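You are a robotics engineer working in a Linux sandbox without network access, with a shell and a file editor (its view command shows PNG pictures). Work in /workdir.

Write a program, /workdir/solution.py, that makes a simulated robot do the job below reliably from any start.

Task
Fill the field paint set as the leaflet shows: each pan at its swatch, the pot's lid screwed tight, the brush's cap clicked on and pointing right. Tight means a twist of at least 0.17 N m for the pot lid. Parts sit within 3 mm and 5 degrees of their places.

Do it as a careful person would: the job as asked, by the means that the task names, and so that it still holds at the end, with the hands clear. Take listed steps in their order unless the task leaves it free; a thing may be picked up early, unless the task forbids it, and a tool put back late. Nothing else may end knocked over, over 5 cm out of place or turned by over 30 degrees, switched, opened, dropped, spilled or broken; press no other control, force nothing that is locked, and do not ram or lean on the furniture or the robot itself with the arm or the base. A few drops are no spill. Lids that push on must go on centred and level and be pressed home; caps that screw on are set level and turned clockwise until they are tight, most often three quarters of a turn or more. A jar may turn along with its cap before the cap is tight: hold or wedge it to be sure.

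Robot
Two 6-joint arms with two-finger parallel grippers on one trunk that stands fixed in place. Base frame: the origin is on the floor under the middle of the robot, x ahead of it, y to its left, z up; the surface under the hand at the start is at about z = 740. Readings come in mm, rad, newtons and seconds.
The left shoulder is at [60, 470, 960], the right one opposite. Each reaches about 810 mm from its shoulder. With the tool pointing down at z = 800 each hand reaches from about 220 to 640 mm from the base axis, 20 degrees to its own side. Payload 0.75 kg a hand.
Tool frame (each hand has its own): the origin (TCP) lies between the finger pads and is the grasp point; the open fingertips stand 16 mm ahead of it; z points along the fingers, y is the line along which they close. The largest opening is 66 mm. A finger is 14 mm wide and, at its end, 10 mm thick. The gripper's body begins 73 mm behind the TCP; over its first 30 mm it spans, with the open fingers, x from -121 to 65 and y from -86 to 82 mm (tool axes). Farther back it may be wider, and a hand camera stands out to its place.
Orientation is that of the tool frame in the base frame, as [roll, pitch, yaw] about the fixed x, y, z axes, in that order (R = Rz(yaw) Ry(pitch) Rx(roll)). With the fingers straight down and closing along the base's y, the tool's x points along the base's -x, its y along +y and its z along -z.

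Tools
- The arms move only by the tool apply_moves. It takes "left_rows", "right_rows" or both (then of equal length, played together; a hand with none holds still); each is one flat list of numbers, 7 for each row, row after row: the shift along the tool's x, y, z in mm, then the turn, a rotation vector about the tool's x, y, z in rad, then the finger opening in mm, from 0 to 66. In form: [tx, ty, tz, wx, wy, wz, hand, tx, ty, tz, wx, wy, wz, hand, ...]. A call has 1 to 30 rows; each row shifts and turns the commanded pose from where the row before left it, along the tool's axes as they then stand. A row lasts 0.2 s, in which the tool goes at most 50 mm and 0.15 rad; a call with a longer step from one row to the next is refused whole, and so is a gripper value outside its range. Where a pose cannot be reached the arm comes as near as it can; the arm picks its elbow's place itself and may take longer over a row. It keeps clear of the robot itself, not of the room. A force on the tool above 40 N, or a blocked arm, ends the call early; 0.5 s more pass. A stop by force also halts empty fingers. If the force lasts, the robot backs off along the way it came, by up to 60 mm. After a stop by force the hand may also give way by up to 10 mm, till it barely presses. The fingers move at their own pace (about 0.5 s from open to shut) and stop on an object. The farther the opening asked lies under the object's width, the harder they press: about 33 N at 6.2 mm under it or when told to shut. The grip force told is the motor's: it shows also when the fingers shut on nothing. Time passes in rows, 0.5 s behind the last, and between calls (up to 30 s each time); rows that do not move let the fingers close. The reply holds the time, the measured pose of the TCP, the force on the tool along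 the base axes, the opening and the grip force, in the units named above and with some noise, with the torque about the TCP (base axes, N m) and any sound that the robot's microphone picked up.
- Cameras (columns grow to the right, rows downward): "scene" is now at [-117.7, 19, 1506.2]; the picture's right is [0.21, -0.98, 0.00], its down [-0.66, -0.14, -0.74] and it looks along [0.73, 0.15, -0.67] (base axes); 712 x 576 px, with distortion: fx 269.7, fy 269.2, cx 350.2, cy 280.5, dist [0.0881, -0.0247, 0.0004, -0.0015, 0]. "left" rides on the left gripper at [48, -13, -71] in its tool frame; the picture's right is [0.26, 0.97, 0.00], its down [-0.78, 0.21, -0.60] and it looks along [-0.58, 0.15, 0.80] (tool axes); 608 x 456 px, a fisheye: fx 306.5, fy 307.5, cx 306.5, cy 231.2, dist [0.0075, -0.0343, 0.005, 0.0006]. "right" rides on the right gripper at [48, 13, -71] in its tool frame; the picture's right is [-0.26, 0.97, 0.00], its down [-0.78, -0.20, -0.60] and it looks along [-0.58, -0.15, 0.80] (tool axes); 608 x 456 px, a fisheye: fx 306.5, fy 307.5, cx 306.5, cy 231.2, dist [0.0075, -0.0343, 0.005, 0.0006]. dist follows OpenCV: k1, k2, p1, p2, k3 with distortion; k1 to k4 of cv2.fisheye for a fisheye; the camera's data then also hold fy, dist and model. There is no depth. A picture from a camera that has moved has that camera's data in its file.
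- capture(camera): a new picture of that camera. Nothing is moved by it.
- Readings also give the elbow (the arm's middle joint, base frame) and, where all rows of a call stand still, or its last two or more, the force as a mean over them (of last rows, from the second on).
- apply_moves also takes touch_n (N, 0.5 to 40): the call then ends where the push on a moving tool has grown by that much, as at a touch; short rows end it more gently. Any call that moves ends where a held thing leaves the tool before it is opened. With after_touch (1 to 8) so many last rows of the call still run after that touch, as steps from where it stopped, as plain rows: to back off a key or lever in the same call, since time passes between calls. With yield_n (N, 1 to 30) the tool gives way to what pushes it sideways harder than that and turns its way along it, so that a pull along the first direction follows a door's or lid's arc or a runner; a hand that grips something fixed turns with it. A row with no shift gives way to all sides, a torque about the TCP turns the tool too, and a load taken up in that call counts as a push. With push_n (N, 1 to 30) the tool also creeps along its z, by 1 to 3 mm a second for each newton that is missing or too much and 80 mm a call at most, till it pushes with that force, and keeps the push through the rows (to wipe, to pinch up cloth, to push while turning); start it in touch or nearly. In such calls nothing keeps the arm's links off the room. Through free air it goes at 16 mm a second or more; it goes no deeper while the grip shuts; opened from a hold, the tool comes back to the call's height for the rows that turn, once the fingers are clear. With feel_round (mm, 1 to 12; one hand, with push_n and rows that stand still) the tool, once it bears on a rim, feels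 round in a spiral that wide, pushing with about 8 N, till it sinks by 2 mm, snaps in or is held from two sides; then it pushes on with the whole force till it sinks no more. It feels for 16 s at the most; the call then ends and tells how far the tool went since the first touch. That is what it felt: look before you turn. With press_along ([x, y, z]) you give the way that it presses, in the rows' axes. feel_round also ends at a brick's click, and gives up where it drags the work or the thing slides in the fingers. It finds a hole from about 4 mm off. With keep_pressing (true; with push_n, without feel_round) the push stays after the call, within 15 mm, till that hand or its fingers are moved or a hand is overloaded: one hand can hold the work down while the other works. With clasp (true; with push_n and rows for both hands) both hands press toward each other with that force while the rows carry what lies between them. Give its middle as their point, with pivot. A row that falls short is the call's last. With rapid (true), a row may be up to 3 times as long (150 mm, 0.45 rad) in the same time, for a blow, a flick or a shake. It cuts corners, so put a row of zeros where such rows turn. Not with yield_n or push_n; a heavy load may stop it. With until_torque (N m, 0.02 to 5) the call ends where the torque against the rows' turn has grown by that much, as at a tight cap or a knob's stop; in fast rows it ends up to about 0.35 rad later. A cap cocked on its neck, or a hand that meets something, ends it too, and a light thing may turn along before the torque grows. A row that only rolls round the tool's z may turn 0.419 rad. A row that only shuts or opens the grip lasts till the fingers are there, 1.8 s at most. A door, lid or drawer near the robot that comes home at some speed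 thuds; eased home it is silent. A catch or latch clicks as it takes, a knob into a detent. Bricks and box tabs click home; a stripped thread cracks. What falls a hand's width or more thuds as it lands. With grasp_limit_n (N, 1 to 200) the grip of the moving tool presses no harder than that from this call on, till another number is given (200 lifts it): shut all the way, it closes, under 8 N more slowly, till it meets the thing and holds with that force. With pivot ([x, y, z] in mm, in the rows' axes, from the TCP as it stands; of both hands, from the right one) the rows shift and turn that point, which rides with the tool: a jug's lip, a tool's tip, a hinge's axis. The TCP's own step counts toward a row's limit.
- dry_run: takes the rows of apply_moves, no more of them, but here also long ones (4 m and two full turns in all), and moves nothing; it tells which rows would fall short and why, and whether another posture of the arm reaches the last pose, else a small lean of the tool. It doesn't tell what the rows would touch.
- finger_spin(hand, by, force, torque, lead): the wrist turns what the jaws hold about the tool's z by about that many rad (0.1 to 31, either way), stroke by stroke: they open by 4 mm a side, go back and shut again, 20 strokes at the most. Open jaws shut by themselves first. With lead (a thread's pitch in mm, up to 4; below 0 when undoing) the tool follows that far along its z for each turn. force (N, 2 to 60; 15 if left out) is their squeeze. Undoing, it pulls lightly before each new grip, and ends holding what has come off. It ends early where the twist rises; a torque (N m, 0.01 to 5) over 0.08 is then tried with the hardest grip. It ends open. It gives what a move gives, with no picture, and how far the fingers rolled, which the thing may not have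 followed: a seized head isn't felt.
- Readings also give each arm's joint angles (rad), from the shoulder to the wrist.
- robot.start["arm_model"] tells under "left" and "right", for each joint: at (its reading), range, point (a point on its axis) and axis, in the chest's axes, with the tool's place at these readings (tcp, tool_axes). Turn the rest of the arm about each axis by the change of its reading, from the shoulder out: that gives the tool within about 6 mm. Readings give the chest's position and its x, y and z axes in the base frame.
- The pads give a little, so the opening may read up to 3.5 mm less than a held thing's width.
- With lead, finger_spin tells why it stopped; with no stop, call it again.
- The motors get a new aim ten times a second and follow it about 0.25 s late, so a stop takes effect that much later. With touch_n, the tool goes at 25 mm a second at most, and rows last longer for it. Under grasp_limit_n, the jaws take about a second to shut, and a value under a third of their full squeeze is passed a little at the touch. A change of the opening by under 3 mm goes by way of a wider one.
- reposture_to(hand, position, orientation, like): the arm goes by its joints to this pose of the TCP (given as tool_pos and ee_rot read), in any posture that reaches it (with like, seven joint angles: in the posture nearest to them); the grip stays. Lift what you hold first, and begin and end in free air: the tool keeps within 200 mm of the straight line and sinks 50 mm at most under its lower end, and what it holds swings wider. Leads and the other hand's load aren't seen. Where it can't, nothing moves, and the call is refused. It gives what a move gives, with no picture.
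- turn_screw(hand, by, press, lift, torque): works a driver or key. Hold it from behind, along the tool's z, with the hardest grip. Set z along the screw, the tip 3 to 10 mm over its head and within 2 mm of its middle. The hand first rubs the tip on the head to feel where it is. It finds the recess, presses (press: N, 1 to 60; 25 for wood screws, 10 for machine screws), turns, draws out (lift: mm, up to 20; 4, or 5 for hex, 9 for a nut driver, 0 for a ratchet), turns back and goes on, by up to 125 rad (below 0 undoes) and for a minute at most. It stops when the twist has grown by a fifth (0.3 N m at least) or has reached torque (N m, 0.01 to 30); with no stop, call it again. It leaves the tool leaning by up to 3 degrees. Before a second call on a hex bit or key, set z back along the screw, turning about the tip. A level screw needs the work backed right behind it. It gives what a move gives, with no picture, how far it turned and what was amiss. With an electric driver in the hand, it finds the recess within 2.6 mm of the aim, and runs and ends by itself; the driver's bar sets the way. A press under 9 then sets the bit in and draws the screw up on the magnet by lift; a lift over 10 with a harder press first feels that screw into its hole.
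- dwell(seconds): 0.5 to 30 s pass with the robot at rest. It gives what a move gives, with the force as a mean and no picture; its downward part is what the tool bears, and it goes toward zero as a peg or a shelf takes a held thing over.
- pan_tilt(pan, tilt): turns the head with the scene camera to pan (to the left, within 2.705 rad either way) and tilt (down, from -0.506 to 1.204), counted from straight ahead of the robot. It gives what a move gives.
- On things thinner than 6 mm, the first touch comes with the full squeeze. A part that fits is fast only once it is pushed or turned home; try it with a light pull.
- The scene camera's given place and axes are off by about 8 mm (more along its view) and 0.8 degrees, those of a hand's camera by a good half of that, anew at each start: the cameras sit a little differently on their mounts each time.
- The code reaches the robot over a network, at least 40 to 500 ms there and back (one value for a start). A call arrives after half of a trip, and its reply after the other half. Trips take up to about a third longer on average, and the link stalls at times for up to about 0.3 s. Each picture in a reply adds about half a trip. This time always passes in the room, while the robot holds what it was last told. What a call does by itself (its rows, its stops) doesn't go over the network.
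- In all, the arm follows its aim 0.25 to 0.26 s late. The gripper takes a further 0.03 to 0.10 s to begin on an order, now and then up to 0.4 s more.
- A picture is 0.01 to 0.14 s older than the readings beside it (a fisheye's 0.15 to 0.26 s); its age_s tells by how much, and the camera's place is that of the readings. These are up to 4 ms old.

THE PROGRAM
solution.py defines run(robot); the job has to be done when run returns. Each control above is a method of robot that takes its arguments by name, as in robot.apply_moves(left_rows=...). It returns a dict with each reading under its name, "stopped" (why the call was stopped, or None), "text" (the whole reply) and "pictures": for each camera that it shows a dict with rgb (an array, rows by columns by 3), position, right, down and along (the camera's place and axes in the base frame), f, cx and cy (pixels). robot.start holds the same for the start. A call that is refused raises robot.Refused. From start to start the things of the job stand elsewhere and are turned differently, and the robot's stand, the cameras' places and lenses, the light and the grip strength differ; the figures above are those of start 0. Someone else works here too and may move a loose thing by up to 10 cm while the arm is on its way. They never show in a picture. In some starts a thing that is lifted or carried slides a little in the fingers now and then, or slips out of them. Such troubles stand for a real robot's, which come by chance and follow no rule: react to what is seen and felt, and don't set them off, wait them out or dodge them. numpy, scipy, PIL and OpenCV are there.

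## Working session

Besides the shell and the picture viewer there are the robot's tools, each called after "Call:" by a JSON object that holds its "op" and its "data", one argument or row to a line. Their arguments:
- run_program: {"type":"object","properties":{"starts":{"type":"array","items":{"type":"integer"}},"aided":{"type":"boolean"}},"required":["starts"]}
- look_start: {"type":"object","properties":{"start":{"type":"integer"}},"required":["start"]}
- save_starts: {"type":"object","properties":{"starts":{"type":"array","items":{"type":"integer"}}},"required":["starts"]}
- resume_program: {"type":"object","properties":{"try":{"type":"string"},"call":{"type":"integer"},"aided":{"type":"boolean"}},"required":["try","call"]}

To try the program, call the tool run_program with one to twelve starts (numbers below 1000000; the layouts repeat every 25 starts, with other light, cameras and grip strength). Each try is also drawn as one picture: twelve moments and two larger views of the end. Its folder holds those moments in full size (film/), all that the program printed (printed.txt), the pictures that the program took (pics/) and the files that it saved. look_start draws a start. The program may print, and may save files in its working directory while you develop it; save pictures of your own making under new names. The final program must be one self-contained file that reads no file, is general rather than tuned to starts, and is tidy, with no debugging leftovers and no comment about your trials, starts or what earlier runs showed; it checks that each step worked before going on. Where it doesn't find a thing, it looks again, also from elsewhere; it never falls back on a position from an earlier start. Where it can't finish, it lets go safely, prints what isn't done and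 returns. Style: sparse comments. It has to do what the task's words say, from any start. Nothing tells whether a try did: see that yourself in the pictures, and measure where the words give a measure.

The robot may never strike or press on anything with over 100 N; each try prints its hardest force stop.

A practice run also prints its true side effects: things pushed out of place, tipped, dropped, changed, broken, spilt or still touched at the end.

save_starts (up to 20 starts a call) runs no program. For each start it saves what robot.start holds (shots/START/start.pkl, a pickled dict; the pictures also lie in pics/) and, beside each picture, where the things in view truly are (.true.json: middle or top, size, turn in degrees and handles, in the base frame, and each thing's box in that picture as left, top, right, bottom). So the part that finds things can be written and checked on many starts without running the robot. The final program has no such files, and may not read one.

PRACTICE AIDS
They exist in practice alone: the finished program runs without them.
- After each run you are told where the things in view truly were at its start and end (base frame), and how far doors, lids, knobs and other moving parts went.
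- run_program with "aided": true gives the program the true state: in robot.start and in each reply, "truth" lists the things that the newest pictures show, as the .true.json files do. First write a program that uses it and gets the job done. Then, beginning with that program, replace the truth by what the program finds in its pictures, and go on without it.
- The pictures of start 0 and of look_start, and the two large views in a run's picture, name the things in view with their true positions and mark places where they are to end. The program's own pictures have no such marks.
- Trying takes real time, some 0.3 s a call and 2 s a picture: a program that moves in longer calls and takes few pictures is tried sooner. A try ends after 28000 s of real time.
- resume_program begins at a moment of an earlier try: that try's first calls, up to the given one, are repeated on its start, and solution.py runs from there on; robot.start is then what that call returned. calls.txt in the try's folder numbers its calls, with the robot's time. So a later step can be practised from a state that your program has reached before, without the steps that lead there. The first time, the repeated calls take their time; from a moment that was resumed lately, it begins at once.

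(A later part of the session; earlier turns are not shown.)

```bash
cd /workdir/dev; cat src/g_job.py
```

```text
# ---------------------------------------------------------------- the job

LOOKOUTS = [(360, 40), (540, 70), (510, 260), (350, 250), (400, 400), (250, 130), (600, 160), (580, 380)]
# Swing, lean and roll in degrees, and distance, of the views from which an arm is calibrated.
SURVEY = [(0, 0, 0, 260), (50, 10, 10, 210), (-50, 15, -10, 210), (0, 25, 0, 170), (20, -5, -15, 190)]
INSET = 2.2


class Job:
    def __init__(self, robot):
        self.arms = [Arm(robot, side) for side in ('left', 'right')]
        self.scene = Scene(self.arms)
        self.sightings = []

    # moving

    def move(self, arm, *steps, **options):
        if arm.go(*steps, **options):
            raise Trouble(f'the {arm.side} arm was stopped: {arm.stopped}')
        if arm.load and not arm.holding:
            raise Trouble(f'the {arm.load.name} slipped from the hand')

    def way_to(self, arm, goal):
        """Up, across at the least height at which hand and load are clear, and down."""
        start, best = arm.pose, (-np.inf, [])
        for height in max(start[2, 3], goal[2, 3]) + np.arange(0, 121, 15):
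            up, over = (raised(pose, height - pose[2, 3]) for pose in (start, goal))
            q = arm.postures(up)[0] if height > start[2, 3] + 1 else arm.q + arm.offset
            if np.isnan(q).any() or not arm.reaches(over):
                continue
            hands = arm.chain.pose(arm.path(q, over, 12))
            points = [hand_points(hands, max(arm.width, arm.opening))]
            if arm.load:
                points.append(np.array([carry(hand @ arm.load.held, arm.load.hull) for hand in hands]))
            clear = min(12, self.scene.clearances(np.hstack(points).reshape(-1, 3)).min())
            if clear > best[0] + 1:
                best = clear, [pose for pose, end in ((up, start), (over, goal)) if pose[2, 3] > end[2, 3] + 4]
            if clear == 12:
                break
        return best[1] + [goal]

    def travel(self, arm, goal, alone=True):
        if alone:
            self.park(self.other(arm))
        self.move(arm, *self.way_to(arm, goal), pace=24 if arm.load else 36, rest=2)

    def other(self, arm):
        return self.arms[arm is self.arms[0]]

    def park(self, arm):
        if not alike(arm.pose, arm.home, 40, 0.3):
            self.move(arm, *self.way_to(arm, arm.home), rest=0)

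    def aim(self, arm, pose, tolerance):
        """Comes down to a pose in free air, and again if it is missed sideways."""
        for attempt in range(4):
            self.move(arm, *[raised(pose, 6)] * (attempt > 0), pose, pace=10)
            say('    aim', arm.pose[:3, 3] - pose[:3, 3], rotvec(arm.pose @ inv(pose)) / DEG)  #dev
            if apart(arm.pose, pose) < tolerance:
                break

    # looking

    def lookouts(self, arms, near=None, count=None):
        """Views over the table, those nearest to a point first."""
        stations = [(arm, np.array([x, y * arm.outward, MAT_Z + 10])) for arm in arms for x, y in LOOKOUTS[:count]]
        if near is not None:
            stations.sort(key=lambda station: norm(station[1] - near))
        for arm, point in stations:
            self.travel(arm, arm.viewpoint(point, 230))
            yield arm.look()

    def calibrate(self, arm):
        """Learns how the arm and its camera truly stand from several views of the base."""
        views = []
        for swing, lean, roll, distance in SURVEY:
            point = self.scene.base[:3, 3] + (0, 20 * arm.outward, 0)
            self.travel(arm, arm.viewpoint(point, distance, swing * arm.outward * DEG, lean * DEG, roll * arm.outward * DEG))
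            views.append(arm.look())
        arm.find_fingers(views)
        fits = [(view, find_base(view, self.scene.base)) for view in (arm.view(v.picture, v.q, v.width) for v in views)]
        fresh = [(arm, view.q, inv(view.pose) @ fit.pose) for view, fit in fits if fit]
        self.sightings += fresh
        if len(fresh) < 3:
            return False
        calibrate(self.arms, self.sightings)
        say('calib', len(fresh), arm.offset / DEG)  #dev
        self.scene.base = arm.chain.pose(fresh[-1][1] + arm.offset) @ arm.mount @ fresh[-1][2]
        return True

    def set_up(self):
        for arm in self.arms:
            for _ in range(3):
                if self.scene.base is None:
                    self.seek_base([arm])
                if self.calibrate(arm):
                    break
                self.scene.base = None
            else:
                raise Trouble(f'the {arm.side} arm could not be calibrated')
            for view in self.lookouts([arm], count=4):
                self.notice(view, self.scene.things)
        self.scene.note_furniture()
        say('seen', [t.name for t in self.scene.things if t.pose is None], 'missing')  #dev

    def see_base(self, view):
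        scene = self.scene
        guess = None if scene.base is None else flat(*scene.base[:2, 3], BASE_Z, yaw_of(scene.base))
        fit = find_base(view, guess, [thing for thing in scene.standing() if thing.placed])
        if fit:
            say('    base', fit.pose[:3, 3], yaw_of(fit.pose) / DEG, tilt_of(fit.pose) / DEG, float(fit.share), fit.support)  #dev
            scene.move_base(fit.pose)
        return fit is not None

    def seek_base(self, arms):
        near = None if self.scene.base is None else self.scene.base[:3, 3]
        if not any(self.see_base(view) for view in self.lookouts(arms, near)):
            raise Trouble('the base was not found')

    def notice(self, view, things):
        """Looks for loose things; a nearer sighting, or one elsewhere, replaces the last."""
        scene = self.scene
        for thing in sorted(things, key=lambda thing: thing is scene.eraser):
            fit = None if thing.placed else thing.find(view, scene.base)
            if fit and not scene.covered(thing, fit.pose):
                if norm(view.eye - fit.pose[:3, 3]) < thing.seen_from or apart(fit.pose, thing.pose) > 25:
                    thing.update(fit.pose, view)

    def spot(self, view, thing):
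        """Finds a thing where it was, or else anywhere in the picture."""
        fit = thing.settle(view, thing.pose, self.scene.base)
        say('    spot', thing.name, fit.pose[:3, 3], yaw_of(fit.pose) / DEG, tilt_of(fit.pose) / DEG, float(fit.share), float(fit.seen))  #dev
        if thing.accepts(view, fit):
            thing.update(fit.pose, view)
        else:
            thing.lose()
            self.notice(view, [thing])

    def seek(self, thing):
        say('  seek', thing.name)  #dev
        for view in self.lookouts(self.arms, thing.last_seen):
            self.see_base(view)
            self.notice(view, [thing])
            if thing.pose is not None:
                return
        raise Trouble(f'the {thing.name} was not found')

    def see_load(self, view, *guesses):
        """Finds how the hand holds its load, and blanks the load out of the view."""
        thing = view.arm.load
        fit = max((thing.fit_in_hand(view, held) for held in guesses or [thing.held]), key=lambda fit: fit.quality)
        step = inv(view.hand) @ fit.pose @ inv(thing.held)  #dev
        say('    held', step[:3, 3], rotvec(step) / DEG, float(fit.share), float(fit.seen), view.call)  #dev
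        note('held', name=thing.name, pose=fit.pose, prior=view.hand @ thing.held)  #dev
        if fit.share < 0.55:
            raise Trouble(f'the {thing.name} was not made out in the hand')
        thing.held = inv(view.hand) @ fit.pose
        view.free = view.without([carry(fit.pose, thing.solid)], 4)

    def sits(self, view, thing):
        """Whether the picture shows the thing in its place."""
        seat = self.scene.base @ thing.seat @ thing.turned
        fit = thing.fit(view, seat, (1, 1, 1, 0.02, 0.02, 0.04), (6, 4, 3, 2, 2))
        off = inv(seat) @ fit.pose
        say('  sits', thing.name, off[:3, 3], rotvec(off) / DEG, float(fit.share), float(fit.seen), view.call)  #dev
        note('sits', name=thing.name, pose=fit.pose, prior=seat)  #dev
        thing.pose, thing.last_seen = fit.pose, fit.pose[:3, 3]
        thing.placed = fit.share > 0.65 and fit.seen > 0.4 and norm(off[:3, 3]) < 2 and tilt_of(off) < 3.5 * DEG
        return thing.placed

    # handling

    def hover_over(self, thing):
        """Brings a hand over a thing, till a look from there changes nothing in the plan."""
        scene, looked = self.scene, None
        for _ in range(6):
            if thing.pose is None:
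                self.seek(thing)
            if thing is scene.cap and looked is None:
                self.find_mouth()
            cost, arm, grip, rest = scene.plan(thing)
            say('  plan', thing.name, arm.side, cost, 'lean', slant(grip) / DEG, 'skew', thing.skew(grip), rest if rest is None else rest[:2, 3])  #dev
            hover = raised(thing.pose @ grip, HOVER)
            if arm is looked and alike(arm.pose, hover, 14, 0.17):
                return arm, grip, rest
            arm.opening = OPEN
            self.travel(arm, hover)
            view = arm.look()
            if on_base(scene.base, thing.pose):
                self.see_base(view)
            self.spot(view, thing)
            self.notice(view, [other for other in scene.pans if other is not thing])
            looked = None if thing.pose is None else arm
        raise Trouble(f'the {thing.name} was not seen at rest')

    def take(self, arm, thing, grip):
        goal, width = thing.pose @ grip, thing.widths(grip)
        arm.opening = min(OPEN, thing.spans(grip) + PLAY)
        self.move(arm, raised(goal, thing.size[2] - thing.bite + 8), pace=14, rest=0)
        self.move(arm, raised(goal, 3), pace=7, touching=True)
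        if arm.pose[2, 3] > goal[2, 3] + 1:
            self.move(arm, goal, pace=4, touching=True)
        say('    at grip', (inv(goal) @ arm.pose)[:3, 3], arm.pose[2, 3] - goal[2, 3], arm.force)  #dev
        if arm.pose[2, 3] > goal[2, 3] + 5:
            raise Trouble(f'the fingers did not get down beside the {thing.name}')
        self.move(arm, width - 7)
        say('    width', arm.width, float(width))  #dev
        if not width - 4.5 < arm.width < thing.spans(grip) + 2:
            raise Trouble(f'the fingers did not close on the {thing.name}')
        found = inv(arm.pose) @ thing.pose
        arm.load, thing.held = thing, thing.squared(found)
        self.move(arm, raised(arm.pose, 25), pace=12, rest=2)
        self.see_load(arm.look(), thing.held, *[found] * int(thing.skew(grip) > 0.1))

    def release(self, arm):
        """Opens the fingers a little, lifts them clear and opens them wide."""
        thing, arm.load = arm.load, None
        opening = thing.widths(inv(thing.held)) + thing.let_go
        thing.pose, thing.held = arm.pose @ thing.held, None
        self.move(arm, max(opening, arm.width + thing.let_go))
        self.move(arm, raised(arm.pose, thing.size[2] - thing.bite + 8), pace=10, rest=0)
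        arm.opening = OPEN
        self.move(arm, raised(arm.pose, 20), rest=2)

    def set_down(self, arm, rest=None):
        thing = arm.load
        grip = inv(thing.held)
        if rest is None or self.scene.taking(arm, thing, rest, grip[None])[0] > 30:
            rest = min((self.scene.stopover(thing, arm, grip[None], np.zeros(1), second) for second in self.arms), key=lambda o: o[0])[2]
        if rest is None:
            raise Trouble(f'there is no room to set the {thing.name} down')
        say('  set down', thing.name, rest[:3, 3], yaw_of(rest) / DEG)  #dev
        self.travel(arm, raised(rest @ grip, HOVER))
        self.move(arm, raised(rest @ grip, 3), pace=10)
        self.move(arm, raised(rest @ grip, -0.5), pace=3, touching=True)
        self.release(arm)
        thing.pose = rest
        self.spot(arm.look(), thing)

    def line_up(self, arm):
        """Brings the load over its place, till a look from there changes nothing. Gives its way in, or None."""
        scene, thing, looked = self.scene, arm.load, False
        for _ in range(5):
            costs, choices = scene.seating(arm, thing, inv(thing.held)[None])
            if costs[0] > HOPELESS / 2:
                break
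            thing.turned, way = choices[0]
            hover = raised(self.hand_for(thing, thing.arrival(way)), 24)
            if looked and alike(arm.pose, hover, 10, 0.15):
                return way
            self.travel(arm, hover)
            view = arm.look()
            self.see_load(view)
            looked = self.see_base(view)
            if not looked:
                self.seek_base([arm])
        return None

    def hand_for(self, thing, pose):
        """The hand's pose that gives its load this pose in the base."""
        return self.scene.base @ pose @ thing.turned @ inv(thing.held)

    def load_pose(self, arm):
        return inv(self.scene.base) @ arm.pose @ arm.load.held @ inv(arm.load.turned)

    def insert(self, arm, way):
        """Dips a corner of the load into its hollow, slides that against the walls and lets go."""
        thing = arm.load
        self.aim(arm, self.hand_for(thing, thing.tipped(way, INSET, -2)), 1.2)
        self.move(arm, self.hand_for(thing, thing.tipped(way, INSET, 2.5)), pace=3, touching=True)
        say('    dip', self.gap(arm, way), arm.force)  #dev
        self.move(arm, self.hand_for(thing, thing.tipped(way, -1.2, 4)), pace=1.5, touching=True)
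        say('    slide', self.gap(arm, way), arm.force)  #dev
        if carry(self.load_pose(arm), thing.corner(way))[2] > -1.2:
            self.move(arm, raised(arm.pose, 15), pace=10)
        else:
            self.release(arm)

    def gap(self, arm, way):  #dev
        thing = arm.load  #dev
        return (carry(self.load_pose(arm), thing.corner(way)) - carry(thing.tipped(way, 0, 0), thing.corner(way))) * np.r_[-way, -1]  #dev

    def lay(self, arm, way):
        """Lets the brush roll into its groove from just above it."""
        thing = arm.load
        hand = self.hand_for(thing, thing.arrival(way))
        lowest = carry(inv(self.scene.base), hand_points(hand[None], thing.size[1] + thing.let_go)[0])[:, 2].min()
        self.aim(arm, raised(hand, 3 - lowest), 1.2)
        self.move(arm, raised(hand, 0.5 - lowest), pace=2, touching=True)
        say('    lay', self.load_pose(arm)[:3, 3], rotvec(self.load_pose(arm)) / DEG)  #dev
        self.release(arm)

    def screw_on(self, arm, way):
        raise Trouble('not written')

    def slide_on(self, arm, way):
        raise Trouble('not written')

    def find_mouth(self):
        """Looks at the cap along its length to tell its mouth from its shut end."""
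        cap = self.scene.cap
        for _ in range(3):
            if cap.pose is None:
                self.seek(cap)
            options = [(arm, end, arm.facing(cap.pose[:3, 3], distance, pointing(yaw_of(cap.pose) + (end + 1) * np.pi / 2 + aside, 30 * DEG)))
                       for arm, end, aside, distance in product(self.arms, (-1, 1), (0, -0.3, 0.3), (140, 170))]
            arm, end, pose = min(options, key=lambda option: self.scene.effort(option[0], option[2][None], OPEN)[0])
            arm.opening = OPEN
            self.travel(arm, pose)
            view = arm.look()
            self.spot(view, cap)
            toward = None if cap.pose is None else unit(carry(inv(cap.pose), view.eye))[0]
            if toward is not None and abs(toward) > 0.5:
                if cap.shows_mouth(view, np.sign(toward)) == (toward > 0):
                    cap.pose = cap.pose @ flat(0, 0, 0, np.pi)
                return
        raise Trouble("the cap's mouth was not made out")

    def bring(self, thing):
        """One go at a thing: it ends in its place, or lies where it is easier to take."""
        scene = self.scene
        arm, grip, rest = self.hover_over(thing)
        self.take(arm, thing, grip)
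        put = {scene.lid: self.screw_on, scene.brush: self.lay, scene.cap: self.slide_on}.get(thing, self.insert)
        for _ in range(3 * (rest is None)):
            way = self.line_up(arm)
            if way is None:
                break
            put(arm, way)
            if not arm.load:
                view = arm.look()
                view.free, free = view.without([carry(thing.pose, thing.solid)], 4), view.free
                self.see_base(view)
                view.free = free
                self.sits(view, thing)
                return
        self.set_down(arm, rest)

    def recover(self):
        """Frees both hands and lifts them clear."""
        for arm in self.arms:
            thing = arm.load
            if thing and arm.holding:
                try:
                    self.move(arm, raised(arm.pose, 20), pace=10)
                    self.set_down(arm)
                except Trouble as trouble:
                    say('  recover', trouble)  #dev
            if arm.load:
                thing.last_seen, arm.load = arm.pose[:3, 3], None
                thing.lose()
            if arm.pose[2, 3] < BASE_Z + 50:
                arm.go(min(OPEN, arm.width + 6))
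                arm.go(raised(arm.pose, 35), pace=12)
            arm.opening = OPEN

    def place(self, thing):
        for _ in range(7):
            try:
                self.bring(thing)
            except Trouble as trouble:
                say('  TROUBLE', trouble)  #dev
                self.recover()
            if thing.placed:
                return True
        return False
```

```bash
cd /workdir/dev; for f in build.py sub.py hooks.py tr.py vv.py t10.py t11.py p1.py x6.py draw.py truth.py; do echo "#### $f"; cat $f; done; ls /workdir /workdir/*/ | head -80
```

```text
#### build.py
import sys,glob,re
src=''.join(open(f).read() for f in sorted(glob.glob('/workdir/dev/src/*.py')))
open('/workdir/dev/core.py','w').write(src)
if len(sys.argv)>1 and sys.argv[1]=='final':
    open('/workdir/solution.py','w').write(''.join(l for l in src.splitlines(True) if not l.rstrip().endswith('#dev')))
elif len(sys.argv)>1:
    open('/workdir/solution.py','w').write(src+'\n\n'+open('/workdir/dev/hooks.py').read()+'\n\n'+open(sys.argv[1]).read())
#### sub.py
def sub(path, old, new):
    s=open(path).read(); assert s.count(old)==1,(path,old,s.count(old)); open(path,'w').write(s.replace(old,new))
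A,B,C,D,E,F,G=['/workdir/dev/src/'+n+'.py' for n in ('a_geometry','b_view','c_arm','d_base','e_things','f_scene','g_job')]
#### hooks.py
import pickle as _pickle, time as _time, traceback as _traceback
np.set_printoptions(precision=2, suppress=True, linewidth=200)
LOG = {'calls': [], 'notes': []}
_t0 = _time.time()
_out = None


def say(*a):
    global _out
    if _out is None:
        _out = open('log.txt', 'w')
    print('%3d %4.0fs' % (len(LOG['calls']), _time.time() - _t0), *[('%.2f' % v if isinstance(v, float) else v) for v in a], file=_out, flush=True)


class Spy:
    def __init__(self, robot):
        self.robot, self.start, self.Refused = robot, robot.start, robot.Refused
        LOG['start'] = self.light(robot.start)

    @staticmethod
    def light(r):
        r = dict(r)
        r['pictures'] = {k: {a: b for a, b in p.items() if a != 'rgb'} for k, p in (r.get('pictures') or {}).items()}
        return r

    def __getattr__(self, name):
        def call(**kw):
            t = _time.time()
            try:
                r = getattr(self.robot, name)(**kw)
            except self.Refused as e:
                say('REFUSED', name, e)
                raise
            LOG['calls'].append((name, kw, self.light(r), _time.time() - t))
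            if r.get('stopped'):
                say('STOPPED', name, r['stopped'])
            return r
        return call


def note(kind, **kw):
    LOG['notes'].append((len(LOG['calls']), kind, kw))


def _arm_note(self, kind, **kw):
    note(kind, side=self.side, q=self.q.copy(), way=self.way.copy(), command=self.command.copy(), offset=self.offset.copy(), force=self.force, **kw)


Arm.note = _arm_note
_look = Arm.look


def _logged_look(self):
    v = _look(self)
    v.call = len(LOG['calls'])
    note('view', side=self.side, q=self.q.copy(), width=self.width, offset=self.offset.copy(), mount=self.mount.copy())
    return v


Arm.look = _logged_look


def logged(f):
    def run(robot):
        try:
            f(Spy(robot))
        except Exception:
            say(_traceback.format_exc())
            print(_traceback.format_exc()[-600:])
        finally:
            say('end')
            _pickle.dump(LOG, open('log.pkl', 'wb'))
    return run
#### tr.py
import sys
from draw import *
def things(r):
    T=r.get('truth') or [];T=T['things'] if isinstance(T,dict) else T
    return {t['name']:t for t in T}
if __name__=='__main__':
    R=Run(sys.argv[1]);a,b=int(sys.argv[2]),int(sys.argv[3])
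    for n in range(a,b+1):
        name,kw,r,dt=R.log['calls'][n-1];T=things(r)
        side='left' if 'left_rows' in kw or kw.get('camera')=='left' or kw.get('hand')=='left' else 'right'
        s=' | '.join(f"{k.split()[0]} {np.array(t['centre'])} y{t['yaw']:.0f} t{t['tilt']}" for k,t in T.items() if any(w in k for w in sys.argv[4:]))
        print(n,name[:5],side[0],len(kw.get(side+'_rows',[]))//7,r.get(side+'_tool_pos'),r.get(side+'_gripper_width'),r.get(side+'_ft_force'),s,r.get('stopped') or '',r.get('sound') or r.get('sounds') or '')
#### vv.py
import sys
from draw import *
ims=[]
for spec in sys.argv[2:]:
    name,calls=spec.split(':');R=Run(name)
    for n in calls.split(','):
        v=R.view(int(n));pts=[]
        for k in('held','sits'):
            for m,kw in R.notes(k):
                if m==int(n):
                    th=[t for t in Scene([]).things if t.name==kw['name']][0];th.pose=kw['pose']
                    e=th.edges(carry(inv(th.pose),v.eye))[:,:3] if hasattr(th,'edges') else rectangle(0,0,6.5,*th.paint)[:,:3]
                    pts.append(carry(th.pose,e))
        ims.append(show(v,scale=float(sys.argv[1]),label=f'{name} {n}',pts=pts,gamma=.8))
sheet(ims,min(len(ims),int(1900/608/float(sys.argv[1]))))
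#### t10.py
from tr import *
from t5 import NM
for name in sys.argv[1:]:
    R=Run(name)
    for n,kw in R.notes('held'):
        v=R.view(n);h=inv(kw['pose'])@v.hand
        T=things(R.log['calls'][n-1][2]);t=T.get(NM.get(kw['name']) or kw['name'].replace(' pan',' full pan'))
        if t: print(n,kw['name'][:6],v.arm.side[0],'tip in thing',h[:3,3],'slant %.1f'%(slant(h)/DEG),'| z err %.1f tilt %.1f true %d'%(kw['pose'][2,3]-t['centre'][2],tilt_of(kw['pose'])/DEG,t['tilt']),'xy',kw['pose'][:2,3]-t['centre'][:2])
#### t11.py
from tr import *
import time
ims=[]
for name,calls in (('015_start3',(338,340,344,347,318,300,327)),('015_start8',(336,342,379,381,390))):
    R=Run(name)
    for n in calls:
        v=R.view(n);S=Scene([]);T=things(R.log['calls'][n-1][2]) ;t=T['paint set base']
        g=flat(t['centre'][0]+2,t['centre'][1]+2,BASE_Z,t['yaw']*DEG)
        for m,kw in R.notes('held'):
            if m==n: v.free=v.without([carry(kw['pose'],[x for x in S.things if x.name==kw['name']][0].solid)],4)
        k={318:11,300:10}.get(n,12)
        t0=time.time();f=find_base(v,g,S.things[:k]);l=v.last_base
        print(name,n,f is not None,l.pose[:3,3]-(*t['centre'][:2],BASE_Z),round(yaw_of(l.pose)/DEG-t['yaw'],2),round(tilt_of(l.pose)/DEG,2),round(l.share,2),l.support,round(time.time()-t0,2))
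        ims.append(show(v,[l],scale=1,label=f'{n}',gamma=.8))
sheet(ims[:3]+ims[7:10],3)
#### p1.py
from t5 import *
from truth import truth
import types
def scene(s):
    R=types.SimpleNamespace(start=pickle.load(open(f'/workdir/shots/{s}/start.pkl','rb')))
    arms=[Arm(R,h) for h in('left','right')];S=Scene(arms);T=truth(s);t=T['paint set base']
    S.base=flat(*t['centre'][:2],BASE_Z,t['yaw']*DEG)
    for th in S.things: th.pose=tpose(th,T)[0]
    S.note_furniture();return S
if __name__=='__main__':
  for s in range(int(sys.argv[1]),25,2):
    S=scene(s);out='';t0=time.time()
    for th in S.things:
        for k in range(4):
            try: c,a,g,rest=S.plan(th)
            except Trouble: out+=' FAIL';break
            out+=f" {th.name[:2] if k==0 else '>'}{a.side[0].upper()}{slant(g)/DEG:.0f}:{c:.0f}"+("w" if th in S.pans and th.widths(g)<25 else "")+("s" if th.skew(g)>.1 else "")
            if rest is None: break
            th.pose=rest
        th.pose=S.base@th.seat;th.placed=True
    print(s,out,f'{time.time()-t0:.0f}s',flush=True)
#### x6.py
@logged
def run(robot):
    job=Job(robot);job.set_up()
    note('state',things={t.name:t.pose for t in job.scene.things},base=job.scene.base)
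    for t in job.scene.things[:12]+[job.scene.brush]:
        say('==',t.name);ok=job.place(t);say('==',t.name,ok)
    for a in job.arms: job.park(a)
    print('not placed',[t.name for t in job.scene.things if not t.placed])
#### draw.py
import cv2,numpy as np
from core import *
def show(view,fits=(),scale=2,crop=None,free=None,label='',pts=(),gamma=1):
    im=255*(view.image[:,:,::-1]/255)**gamma
    f=view.free if free is None else free
    im=im.astype(np.uint8).copy()
    x0,y0,x1,y1=crop or (0,0,608,456)
    x0,y0=max(0,int(x0)),max(0,int(y0));x1,y1=min(608,int(x1)),min(456,int(y1))
    im=cv2.resize(im[y0:y1,x0:x1],None,fx=scale,fy=scale,interpolation=cv2.INTER_CUBIC)
    fm=cv2.resize(f[y0:y1,x0:x1],(im.shape[1],im.shape[0]),interpolation=cv2.INTER_NEAREST)
    cv2.drawContours(im,cv2.findContours(fm,cv2.RETR_LIST,cv2.CHAIN_APPROX_NONE)[0],-1,(255,0,255),1)
    def dot(u,c,r=1.5): cv2.circle(im,tuple((((u-[x0,y0]+0.5)*scale-0.5)*8).round().astype(int).tolist()),int(r*8),c,-1,cv2.LINE_AA,3)
    for fit in fits:
        if fit is None or not hasattr(fit,'edges'): continue
        for u,g in zip(view.project(carry(fit.pose,fit.edges[:,:3])),fit.good): dot(u,(0,200,0) if g else (0,0,255),1.2)
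    for p in pts:
        for u in view.project(np.atleast_2d(p)): dot(u,(255,255,0),1.2)
    im=im[::-1,::-1].copy()
    cv2.putText(im,label,(4,14),0,0.5,(0,0,0),3);cv2.putText(im,label,(4,14),0,0.5,(0,255,255),1)
    return im
def around(view,p,r):
    u=view.project(np.array(p,float));u=np.clip(u,r,[608-r,456-r]);return (u[0]-r,u[1]-r,u[0]+r,u[1]+r)
def sheet(ims,cols,out='/workdir/dev/img/a.png'):
    H=max(i.shape[0] for i in ims);W=max(i.shape[1] for i in ims);S=np.zeros(((len(ims)+cols-1)//cols*H,cols*W,3),np.uint8)
    for k,i in enumerate(ims): S[k//cols*H:k//cols*H+i.shape[0],k%cols*W:k%cols*W+i.shape[1]]=i
    cv2.imwrite(out,S)
np.set_printoptions(precision=2,suppress=True,linewidth=170)
import pickle,glob
class Run:
    def __init__(s,name):
        s.dir=sorted(glob.glob(f'/workdir/runs/{name}*'))[0];s.log=pickle.load(open(s.dir+'/log.pkl','rb'));s.start=s.log['start']
        s.arms={h:Arm(s,h) for h in('left','right')}
        s.views={n-(s.log['calls'][n-1][0]!='capture'):kw for n,k,kw in s.log['notes'] if k=='view'}
        F=sorted((f for f in glob.glob(s.dir+'/pics/*.png') if not f.split('/')[-1].startswith('000')),key=lambda f:int(f.split('/')[-1].split('_')[0]))
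        s.files=dict(zip([i+1 for i,c in enumerate(s.log['calls']) if c[0]=='capture'],F))
    def notes(s,kind): return [(n,kw) for n,k,kw in s.log['notes'] if k==kind]
    def view(s,n,final=False):
        kw=s.views[n];a=s.arms[kw['side']];src=[k for k in s.views.values() if k['side']==kw['side']][-1] if final else kw
        a.offset,a.mount=src['offset'],src['mount']
        pic=dict(s.log['calls'][n-1][2]['pictures'][kw['side']]);pic['rgb']=cv2.imread(s.files[n])[:,:,::-1]
        v=a.view(pic,kw['q'],kw['width']);v.hand=v.pose@inv(a.mount);v.call=n;return v
#### truth.py
import json,glob,pickle
def truth(s):
    th={}
    for f in glob.glob(f'/workdir/shots/{s}/pics/*.true.json'):
        for t in json.load(open(f))['things']:
            th[t['name']]=t
    return th
if __name__=='__main__':
  for s in range(25):
    th=truth(s)
    f=lambda n:(lambda t:f"{t['centre'][0]:.0f},{t['centre'][1]:.0f} y{t['yaw']:.0f}"+(f" T{t['tilt']}" if t['tilt'] not in(0,90) else ''))(th[n]) if n in th else '?'
    print(s,len(th),'|'.join(n.split()[-1]+' '+f(n) for n in ['paint set base','mixing plate','grey eraser','water pot','pot lid','pocket brush','brush cap']))
    odd=[(n,t['centre'],t['tilt']) for n,t in th.items() if 'pan' in n and (t['tilt']!=0 or t['centre'][2]!=757)]
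    if odd: print('    ',odd)
    P=[t['centre'] for n,t in th.items() if 'pan' in n]
    import numpy as np
    P=np.array(P); D=np.linalg.norm(P[:,None]-P[None],axis=2)+np.eye(len(P))*999
    print('      pans x',P[:,0].min(),P[:,0].max(),'y',P[:,1].min(),P[:,1].max(),'mind',D.min().round())
/workdir:
dev
pics
runs
shots
solution.py
start0

/workdir/dev/:
__pycache__
basefit.pkl
basefit.py
build.py
calib0.py
cam.py
core.py
draw.py
fing0.py
fing1.py
fric.pkl
fric.py
fric2.py
hooks.py
img
kin.py
mot.py
p1.py
p2.py
plot.py
rect0.py
sheet.py
src
sub.py
t1.py
t10.py
t11.py
t2.py
t3.py
t4.py
t5.py
t6.py
t7.py
t8.py
t9.py
tr.py
truth.py
v1.py
v2.py
v3.py
v4.py
v5.py
v6.py
v7.py
v8.py
v9.py
vv.py
x1.py
x2.py
x3.py
x4.py
x5.py
x6.py

/workdir/pics/:

/workdir/runs/:
002_start1
004_start0
005_start0
006_start1
006_start2
007_start1
008_start1
009_start1
010_start9
011_start2
011_start3
011_start5
012_start20
012_start9
```

View /workdir/start0/pics/000_scene.png

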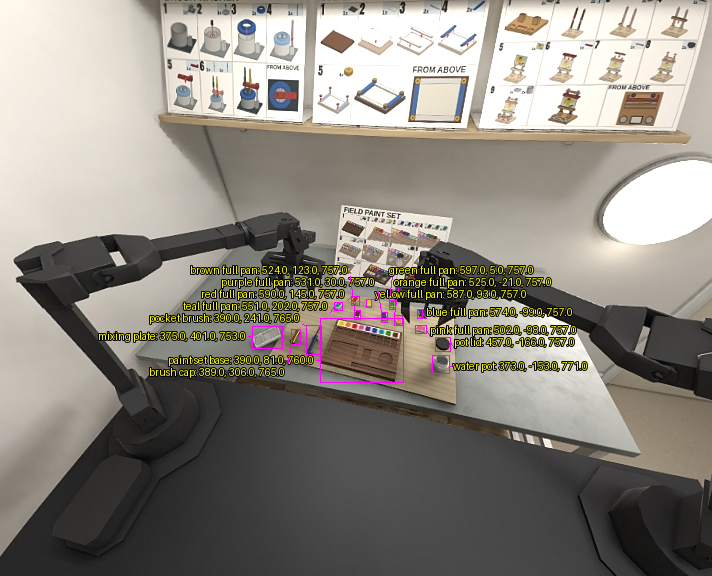

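```bash
cd /workdir/dev; ls -la img; ls /workdir/runs; df -h /workdir | tail -1; cat /workdir/shots/0/pics/000_scene.true.json | head -c 2500; python3 truth.py
```

```text
total 12136
drwxr-xr-x 2 agent agent    4096 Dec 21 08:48 .
drwxr-xr-x 5 agent agent    4096 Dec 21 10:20 ..
-rw-r--r-- 1 agent agent 2358364 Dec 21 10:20 a.png
-rw-r--r-- 1 agent agent 1400676 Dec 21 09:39 b.png
-rw-r--r-- 1 agent agent  509206 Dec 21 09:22 c.png
-rw-r--r-- 1 agent agent  378305 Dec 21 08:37 eraser.png
-rw-r--r-- 1 agent agent  367997 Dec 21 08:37 lid.png
-rw-r--r-- 1 agent agent  610693 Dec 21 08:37 plate.png
-rw-r--r-- 1 agent agent  441533 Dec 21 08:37 pot.png
-rw-r--r-- 1 agent agent 1725282 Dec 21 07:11 sc0.png
-rw-r--r-- 1 agent agent 1474817 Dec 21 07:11 sc1.png
-rw-r--r-- 1 agent agent 1637542 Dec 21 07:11 sc4.png
-rw-r--r-- 1 agent agent 1492787 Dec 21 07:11 sc8.png
002_start1
004_start0
005_start0
006_start1
006_start2
007_start1
008_start1
009_start1
010_start9
011_start2
011_start3
011_start5
012_start20
012_start9
013_start0
013_start13
013_start15
013_start16
013_start22
013_start3
013_start4
013_start8
014_start3
014_start8
015_start3
015_start8
/dev/vda        252G  1.9G   80G   3% /
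{"time_s": 0.0, "things": [{"name": "paint set base", "centre": [390.0, 81.0, 760.0], "size": [226.0, 170.0, 18.0], "yaw": -94.0, "tilt": 0, "foot_top_z": [751.0, 769.0], "box": [320, 318, 403, 382]}, {"name": "yellow full pan", "centre": [587.0, 93.0, 757.0], "size": [19.0, 30.0, 13.0], "yaw": -85.0, "tilt": 0, "foot_top_z": [751.0, 764.0], "box": [366, 299, 371, 307]}, {"name": "orange full pan", "centre": [525.0, -21.0, 757.0], "size": [19.0, 30.0, 13.0], "yaw": 112.0, "tilt": 0, "foot_top_z": [751.0, 764.0], "box": [394, 315, 402, 325]}, {"name": "red full pan", "centre": [590.0, 145.0, 757.0], "size": [19.0, 30.0, 13.0], "yaw": -108.0, "tilt": 0, "foot_top_z": [751.0, 764.0], "box": [351, 296, 359, 305]}, {"name": "pink full pan", "centre": [502.0, -98.0, 757.0], "size": [19.0, 30.0, 13.0], "yaw": -4.0, "tilt": 0, "foot_top_z": [751.0, 764.0], "box": [415, 325, 426, 333]}, {"name": "purple full pan", "centre": [531.0, 30.0, 757.0], "size": [19.0, 30.0, 13.0], "yaw": -77.0, "tilt": 0, "foot_top_z": [751.0, 764.0], "box": [381, 312, 387, 322]}, {"name": "blue full pan", "centre": [574.0, -99.0, 757.0], "size": [19.0, 30.0, 13.0], "yaw": 111.0, "tilt": 0, "foot_top_z": [751.0, 764.0], "box": [417, 309, 422, 318]}, {"name": "teal full pan", "centre": [551.0, 202.0, 757.0], "size": [19.0, 30.0, 13.0], "yaw": -117.0, "tilt": 0, "foot_top_z": [751.0, 764.0], "box": [334, 302, 342, 310]}, {"name": "green full pan", "centre": [597.0, 5.0, 757.0], "size": [19.0, 30.0, 13.0], "yaw": -91.0, "tilt": 0, "foot_top_z": [751.0, 764.0], "box": [389, 300, 395, 309]}, {"name": "brown full pan", "centre": [524.0, 123.0, 757.0], "size": [19.0, 30.0, 13.0], "yaw": -90.0, "tilt": 0, "foot_top_z": [751.0, 764.0], "box": [354, 310, 360, 319]}, {"name": "mixing plate", "centre": [375.0, 401.0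, 753.0], "size": [85.0, 48.0, 14.0], "yaw": 130.0, "tilt": 7, "foot_top_z": [740.0, 766.0], "box": [252, 326, 282, 348]}, {"name": "grey eraser", "centre": [576.0, -49.0, 758.0], "size": [24.0, 36.0, 14.0], "yaw": -95.0, "tilt": 0, "foot_top_z": [751.0, 765.0]}, {"name": "water pot", "centre": [373.0, -153.0, 771.0], "size": [42.0, 42.0, 40.0], "yaw": 171.0, "tilt": 0, "foot_top_z": [751.0, 791.0], "box": [432, 355, 449, 373]}, {"name": "pocket brush", "centre": [390.0, 241.0, 765.0], "size": [12.0, 12.0, 116.0], "yaw": -94.0, "tilt": 90, "foot_top_z": [758.0, 772.0], "box": [306, 325, 321, 354]}, {"name": "pot lid", "centre": [457.0, -166.0, 757.0], "size": [44.0, 44.0, 12.0], "yaw": 62.00 16 base 390,81 y-94|plate 375,401 y130 T7|eraser 576,-49 y-95|pot 373,-153 y171|lid 457,-166 y62|brush 390,241 y-94|cap 389,306 y-94
      pans x 502.0 597.0 y -99.0 202.0 mind 51.0
1 16 base 390,-10 y-90|plate 547,215 y85|eraser 540,-267 y165|pot 319,-225 y109|lid 414,-255 y-45|brush 378,149 y-90|cap 372,214 y-90
      pans x 446.0 587.0 y -158.0 94.0 mind 52.0
2 16 base 391,-69 y-92|plate 508,234 y131 T9|eraser 539,-351 y147|pot 290,-306 y116|lid 435,-241 y49|brush 384,91 y-92|cap 381,156 y-92
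      pans x 518.0 610.0 y -224.0 56.0 mind 45.0
3 16 base 384,-23 y-92|plate 484,262 y34 T12|eraser 538,-306 y-22|pot 317,-202 y-8|lid 385,-192 y-2|brush 379,137 y-92|cap 375,202 y-92
      pans x 495.0 579.0 y -160.0 115.0 mind 52.0
4 16 base 349,-88 y94|plate 417,259 y145 T10|eraser 575,45 y-163|pot 350,-279 y-38|lid 451,-240 y-88|brush 362,117 y-88|cap 354,182 y-88
      pans x 459.0 575.0 y -213.0 98.0 mind 51.0
5 16 base 389,57 y-91|plate 471,331 y117|eraser 394,-232 y-146 T23|pot 337,-185 y163|lid 439,-131 y-105|brush 380,216 y-91|cap 375,281 y-91
      pans x 510.0 604.0 y -98.0 166.0 mind 46.0
6 16 base 376,-7 y-89|plate 383,315 y-58 T7|eraser 320,-279 y78|pot 344,-208 y-89|lid 429,-234 y0|brush 361,152 y-89|cap 354,217 y-89
      pans x 504.0 598.0 y -188.0 131.0 mind 52.0
7 16 base 371,-6 y-89|plate 538,240 y12|eraser 557,-256 y171|pot 310,-183 y129|lid 437,-253 y-133|brush 356,153 y-89|cap 349,217 y-89
      pans x 487.0 582.0 y -153.0 94.0 mind 47.0
8 16 base 340,-60 y-90|plate 434,242 y-170 T12|eraser 369,-349 y45 T23|pot 282,-253 y-8|lid 441,-278 y2|brush 328,99 y-90|cap 322,164 y-90
      pans x 456.0 564.0 y -219.0 51.0 mind 47.0
9 16 base 340,-71 y-89|plate 559,171 y-38|eraser 479,-311 y14|pot 345,-275 y45|lid 409,-270 y-89|brush 325,88 y-89|cap 318,153 y-89
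      pans x 468.0 536.0 y -216.0 35.0 mind 39.0
10 16 base 388,-30 y-88|plate 401,262 y36 T12|eraser 533,-220 y-22|pot 375,-265 y104|lid 448,-186 y-164|brush 372,129 y-88|cap 364,194 y-88
      pans x 504.0 603.0 y -161.0 78.0 mind 51.0
11 16 base 390,-10 y-90|plate 335,303 y129 T8|eraser 302,-229 y-84|pot 371,-194 y-93|lid 434,-257 y-158|brush 378,149 y-90|cap 372,214 y-90
      pans x 506.0 585.0 y -165.0 116.0 mind 52.0
12 16 base 340,-60 y-90|plate 557,131 y-83|eraser 464,-181 y148|pot 241,-249 y14|lid 443,-302 y-49|brush 328,99 y-90|cap 322,164 y-90
      pans x 470.0 535.0 y -195.0 44.0 mind 52.0
13 16 base 340,-60 y-90|plate 411,168 y-45|eraser 521,-361 y172|pot 347,-272 y81|lid 455,-286 y-106|brush 328,99 y-90|cap 322,164 y-90
      pans x 470.0 545.0 y -213.0 44.0 mind 52.0
14 16 base 381,-5 y-92|plate 505,265 y163|eraser 523,-225 y-77|pot 311,-223 y-2|lid 406,-248 y13|brush 375,155 y-92|cap 372,220 y-92
      pans x 494.0 577.0 y -167.0 123.0 mind 42.0
15 16 base 391,-34 y-94|plate 562,228 y90|eraser 438,-334 y100 T29|pot 394,-191 y-168|lid 473,-200 y82|brush 390,126 y-94|cap 389,191 y-94
      pans x 513.0 605.0 y -186.0 61.0 mind 52.0
16 16 base 390,-10 y-90|plate 452,261 y110|eraser 282,-223 y107 T25|pot 347,-252 y85|lid 461,-259 y118|brush 378,149 y-90|cap 372,214 y-90
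      pans x 506.0 593.0 y -194.0 78.0 mind 39.0
17 16 base 387,-15 y-89|plate 584,262 y66|eraser 377,-216 y-161|pot 305,-197 y-159|lid 442,-261 y-159|brush 372,144 y-89|cap 365,209 y-89
      pans x 515.0 608.0 y -162.0 93.0 mind 52.0
18 16 base 391,-15 y-93|plate 560,282 y-54 T9|eraser 600,-227 y174|pot 363,-236 y64|lid 464,-232 y0|brush 386,145 y-93|cap 384,210 y-93
      pans x 514.0 604.0 y -185.0 107.0 mind 56.0
19 16 base 340,-60 y-90|plate 519,231 y-138 T11|eraser 589,-270 y-161|pot 310,-211 y177|lid 443,-280 y111|brush 328,99 y-90|cap 322,164 y-90
      pans x 461.0 535.0 y -167.0 60.0 mind 43.0
20 16 base 342,22 y-89|plate 417,289 y143|eraser 419,-265 y-26 T25|pot 323,-146 y14|lid 413,-141 y-83|brush 328,181 y-89|cap 321,246 y-89
      pans x 454.0 538.0 y -120.0 127.0 mind 52.0
21 16 base 374,-57 y-91|plate 329,261 y-126 T7|eraser 602,-165 y165|pot 353,-275 y-170|lid 442,-302 y72|brush 364,102 y-91|cap 359,167 y-91
      pans x 480.0 570.0 y -236.0 76.0 mind 52.0
22 16 base 385,-24 y-90|plate 495,248 y-141|eraser 611,-301 y-43|pot 302,-225 y-71|lid 450,-224 y-90|brush 373,136 y-90|cap 367,201 y-90
      pans x 504.0 609.0 y -201.0 80.0 mind 45.0
23 16 base 384,-31 y-88|plate 525,158 y-179|eraser 541,-315 y48 T23|pot 294,-272 y29|lid 440,-274 y67|brush 366,127 y-88|cap 357,192 y-88
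      pans x 475.0 609.0 y -175.0 78.0 mind 47.0
24 16 base 390,40 y-90|plate 530,223 y116|eraser 607,-160 y-14|pot 354,-186 y-156|lid 481,-192 y-176|brush 378,199 y-90|cap 372,264 y-90
      pans x 510.0 585.0 y -123.0 144.0 mind 49.0
```

```bash
cd /workdir/dev; grep -h "at grip" ../runs/015_start*/log.txt | cut -c1-90 | head -40; export OMP_NUM_THREADS=1 OPENBLAS_NUM_THREADS=1; python3 build.py; timeout 200 python3 t10.py 015_start8 | awk 'NR%2==1' | cut -c1-150; grep -A14 "== blue pan$" ../runs/015_start8/log.txt | cut -c1-150
```

```text
 48  156s     at grip [-3.19 -1.43 -0.99] 2.49 [ 1.  -1.1  0.4]
 68  191s     at grip [-1.78  2.26 -1.35] 1.96 [-0.1  0.4  1.7]
 89  226s     at grip [-0.6  -0.37  0.59] -0.29 [-5.3  4.1  1.8]
114  273s     at grip [-1.17  0.55 -1.07] 0.90 [ 0.3 -1.   1.8]
132  306s     at grip [ 1.36 -0.67  1.  ] -1.34 [-5.6 -3.5  0.7]
150  345s     at grip [ 0.39  0.   -1.03] 0.89 [ 0.5 -0.5  1.5]
169  382s     at grip [-0.06  0.63  0.59] -0.55 [2.3 2.2 0.4]
189  423s     at grip [-0.58 -0.28 -1.63] 1.73 [-0.6  0.2  0.9]
208  464s     at grip [-1.67 -0.33 -0.48] 0.62 [1.5 2.1 0.3]
225  516s     at grip [-0.73 -0.46 -0.79] 1.05 [-2.8 -2.9  1.3]
240  547s     at grip [-0.96  0.4  -0.25] 0.37 [ 2.4 -0.2  1.3]
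259  586s     at grip [ 0.63 -1.51  1.59] -1.71 [ 1.5 -1.7  0.3]
277  625s     at grip [-0.71  0.08 -1.26] 1.15 [-3.7 -1.6  0.9]
295  667s     at grip [ 0.65 -0.36 -0.14] 0.19 [ 0.2 -0.6  1.6]
313  749s     at grip [-0.79  0.12  0.47] -0.47 [ 0.3 -0.2  2.7]
333  792s     at grip [-0.82  0.07  0.03] -0.03 [-0.4  1.   1.6]
 45  151s     at grip [ 0.36 -0.58  0.5 ] -0.60 [-3.1 -4.7  1. ]
 63  183s     at grip [0.56 0.27 0.68] -0.81 [-0.7 -1.1  1.7]
 81  216s     at grip [2.78 0.54 1.05] -2.32 [-3.   2.5  0.3]
 98  252s     at grip [0.54 2.97 0.04] -0.11 [-3.3 -2.7  1.7]
117  288s     at grip [ 0.07 -0.67  0.56] -0.56 [0.5 0.1 1.1]
136  331s     at grip [-1.08  0.17  1.92] -2.05 [ 2.7  1.5 -0.5]
156  391s     at grip [ 0.32 -0.32  0.61] -0.69 [-6.7  5.2  0. ]
172  427s     at grip [1.51 0.14 0.55] -0.76 [-1.4 -2.7  1.2]
190  474s     at grip [ 0.32  0.53 -0.18] 0.04 [-0.5 -0.6  1.1]
205  508s     at grip [ 0.01 -0.19 -0.35] 0.35 [0.5 0.9 1.2]
222  545s     at grip [-0.73 -0.94 -0.12] 0.40 [-5.  -4.1  0.2]
271  673s     at grip [-0.43  0.22 -0.84] 0.89 [ 1.3 -0.2  2. ]
293  737s     at grip [1.62 0.69 1.34] -1.39 [-1.6  0.9  2. ]
311  801s     at grip [ 0.21 -0.24  0.43] -0.40 [0.1 0.  1.8]
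331  841s     at grip [-0.07 -0.27  0.06] -0.05 [ 0.9 -1.7  1.3]
374  980s     at grip [-0.09 -0.82 -1.38] 1.38 [ 1.  -1.6  1.8]
48 yellow r tip in thing [ 0.27 -0.44  2.16] slant 22.6 | z err 0.4 tilt 1.6 true 0 xy [3.56 3.52]
66 orange r tip in thing [-0.99 -0.07  1.46] slant 14.3 | z err -1.3 tilt 1.3 true 0 xy [1.54 4.97]
84 red pa l tip in thing [1.66 0.12 0.26] slant 30.1 | z err -2.7 tilt 0.8 true 1 xy [3.63 3.64]
101 pink p r tip in thing [-0.91 -0.21  1.63] slant 6.8 | z err -0.5 tilt 1.8 true 0 xy [2.11 3.73]
105 pink p r tip in thing [-1.76  0.09  2.52] slant 4.8 | z err -2.5 tilt 9.6 true 12 xy [2.57 4.46]
122 purple r tip in thing [ 0.82 -0.01  1.01] slant 5.0 | z err -2.1 tilt 10.8 true 13 xy [2.67 4.69]
139 blue p r tip in thing [ 0.05  0.11 -1.11] slant 6.7 | z err -1.1 tilt 1.4 true 0 xy [2.48 3.88]
159 teal p l tip in thing [0.14 0.43 2.11] slant 30.5 | z err -2.5 tilt 0.7 true 1 xy [-0.74  2.83]
177 teal p r tip in thing [ 1.97 -0.03  1.06] slant 5.2 | z err -1.6 tilt 9.6 true 12 xy [2.67 4.58]
208 green  r tip in thing [-0.67  0.08  2.04] slant 5.1 | z err -1.4 tilt 2.5 true 0 xy [4.12 5.03]
225 brown  r tip in thing [ 1.2  -0.11  2.54] slant 25.4 | z err -1.1 tilt 1.4 true 1 xy [1.67 4.93]
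274 eraser r tip in thing [-1.82  0.36  2.83] slant 20.1 | z err -3.0 tilt 26.7 true 22 xy [6.1  5.26]
278 eraser r tip in thing [ 0.15 -0.45 -2.19] slant 14.2 | z err 0.8 tilt 8.6 true 9 xy [1.76 2.84]
298 mixing l tip in thing [-0.82  0.08 -2.05] slant 0.6 | z err 1.1 tilt 5.8 true 6 xy [1.42 2.13]
316 pot r tip in thing [-0.57 -0.11  1.92] slant 7.5 | z err 0.5 tilt 5.4 true 6 xy [2.99 2.53]
336 brush l tip in thing [-9.38 -0.17 -1.98] slant 10.3 | z err 0.1 tilt 1.1 true 89 xy [ 2.36 23.64]
352 brush l tip in thing [-4.9   0.06 -3.11] slant 23.8 | z err -3.6 tilt 6.3 true 81 xy [ 3.07 27.71]
377 brush l tip in thing [-10.47   0.42  -1.46] slant 9.0 | z err 0.3 tilt 2.0 true 90 xy [-18.23  19.75]
381 brush l tip in thing [-12.27  -0.39   3.63] slant 14.9 | z err -4.7 tilt 3.3 true 86 xy [ 2.83 23.98]
131  320s == blue pan
131  320s   plan blue pan right 7.81 lean 8.00 skew 0.00 None
133  326s     spot blue pan [ 537.84 -214.89  756.73] 90.88 0.11 1.00 1.00
133  326s   plan blue pan right 4.39 lean 8.00 skew 0.00 None
136  331s     at grip [-1.08  0.17  1.92] -2.05 [ 2.7  1.5 -0.5]
137  333s     width 28.70 30.00
139  338s     held [ 0.89 -0.11  0.28] [0.52 1.42 0.07] 0.87 1.00 139
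141  347s     held [-1.23  0.09 -0.11] [-0.72 -6.02 -0.26] 0.98 1.00 141
141  347s     base [342.13 -57.98 768.73] -89.70 0.29 0.96 226
142  349s     aim [0.99 0.21 1.47] [0.03 0.02 0.21]
143  351s     dip [2.56 1.18 2.66] [1.4 1.4 1. ]
144  354s     slide [1.33 0.4  4.75] [-5.5 -6.5  2.9]
148  362s     base [349.62 -56.57 768.79] -88.63 0.34 0.92 316
148  362s   sits blue pan [0.64 0.99 0.62] [-0.69 -0.19  2.05] 0.67 1.00 148
148  362s == blue pan True
```

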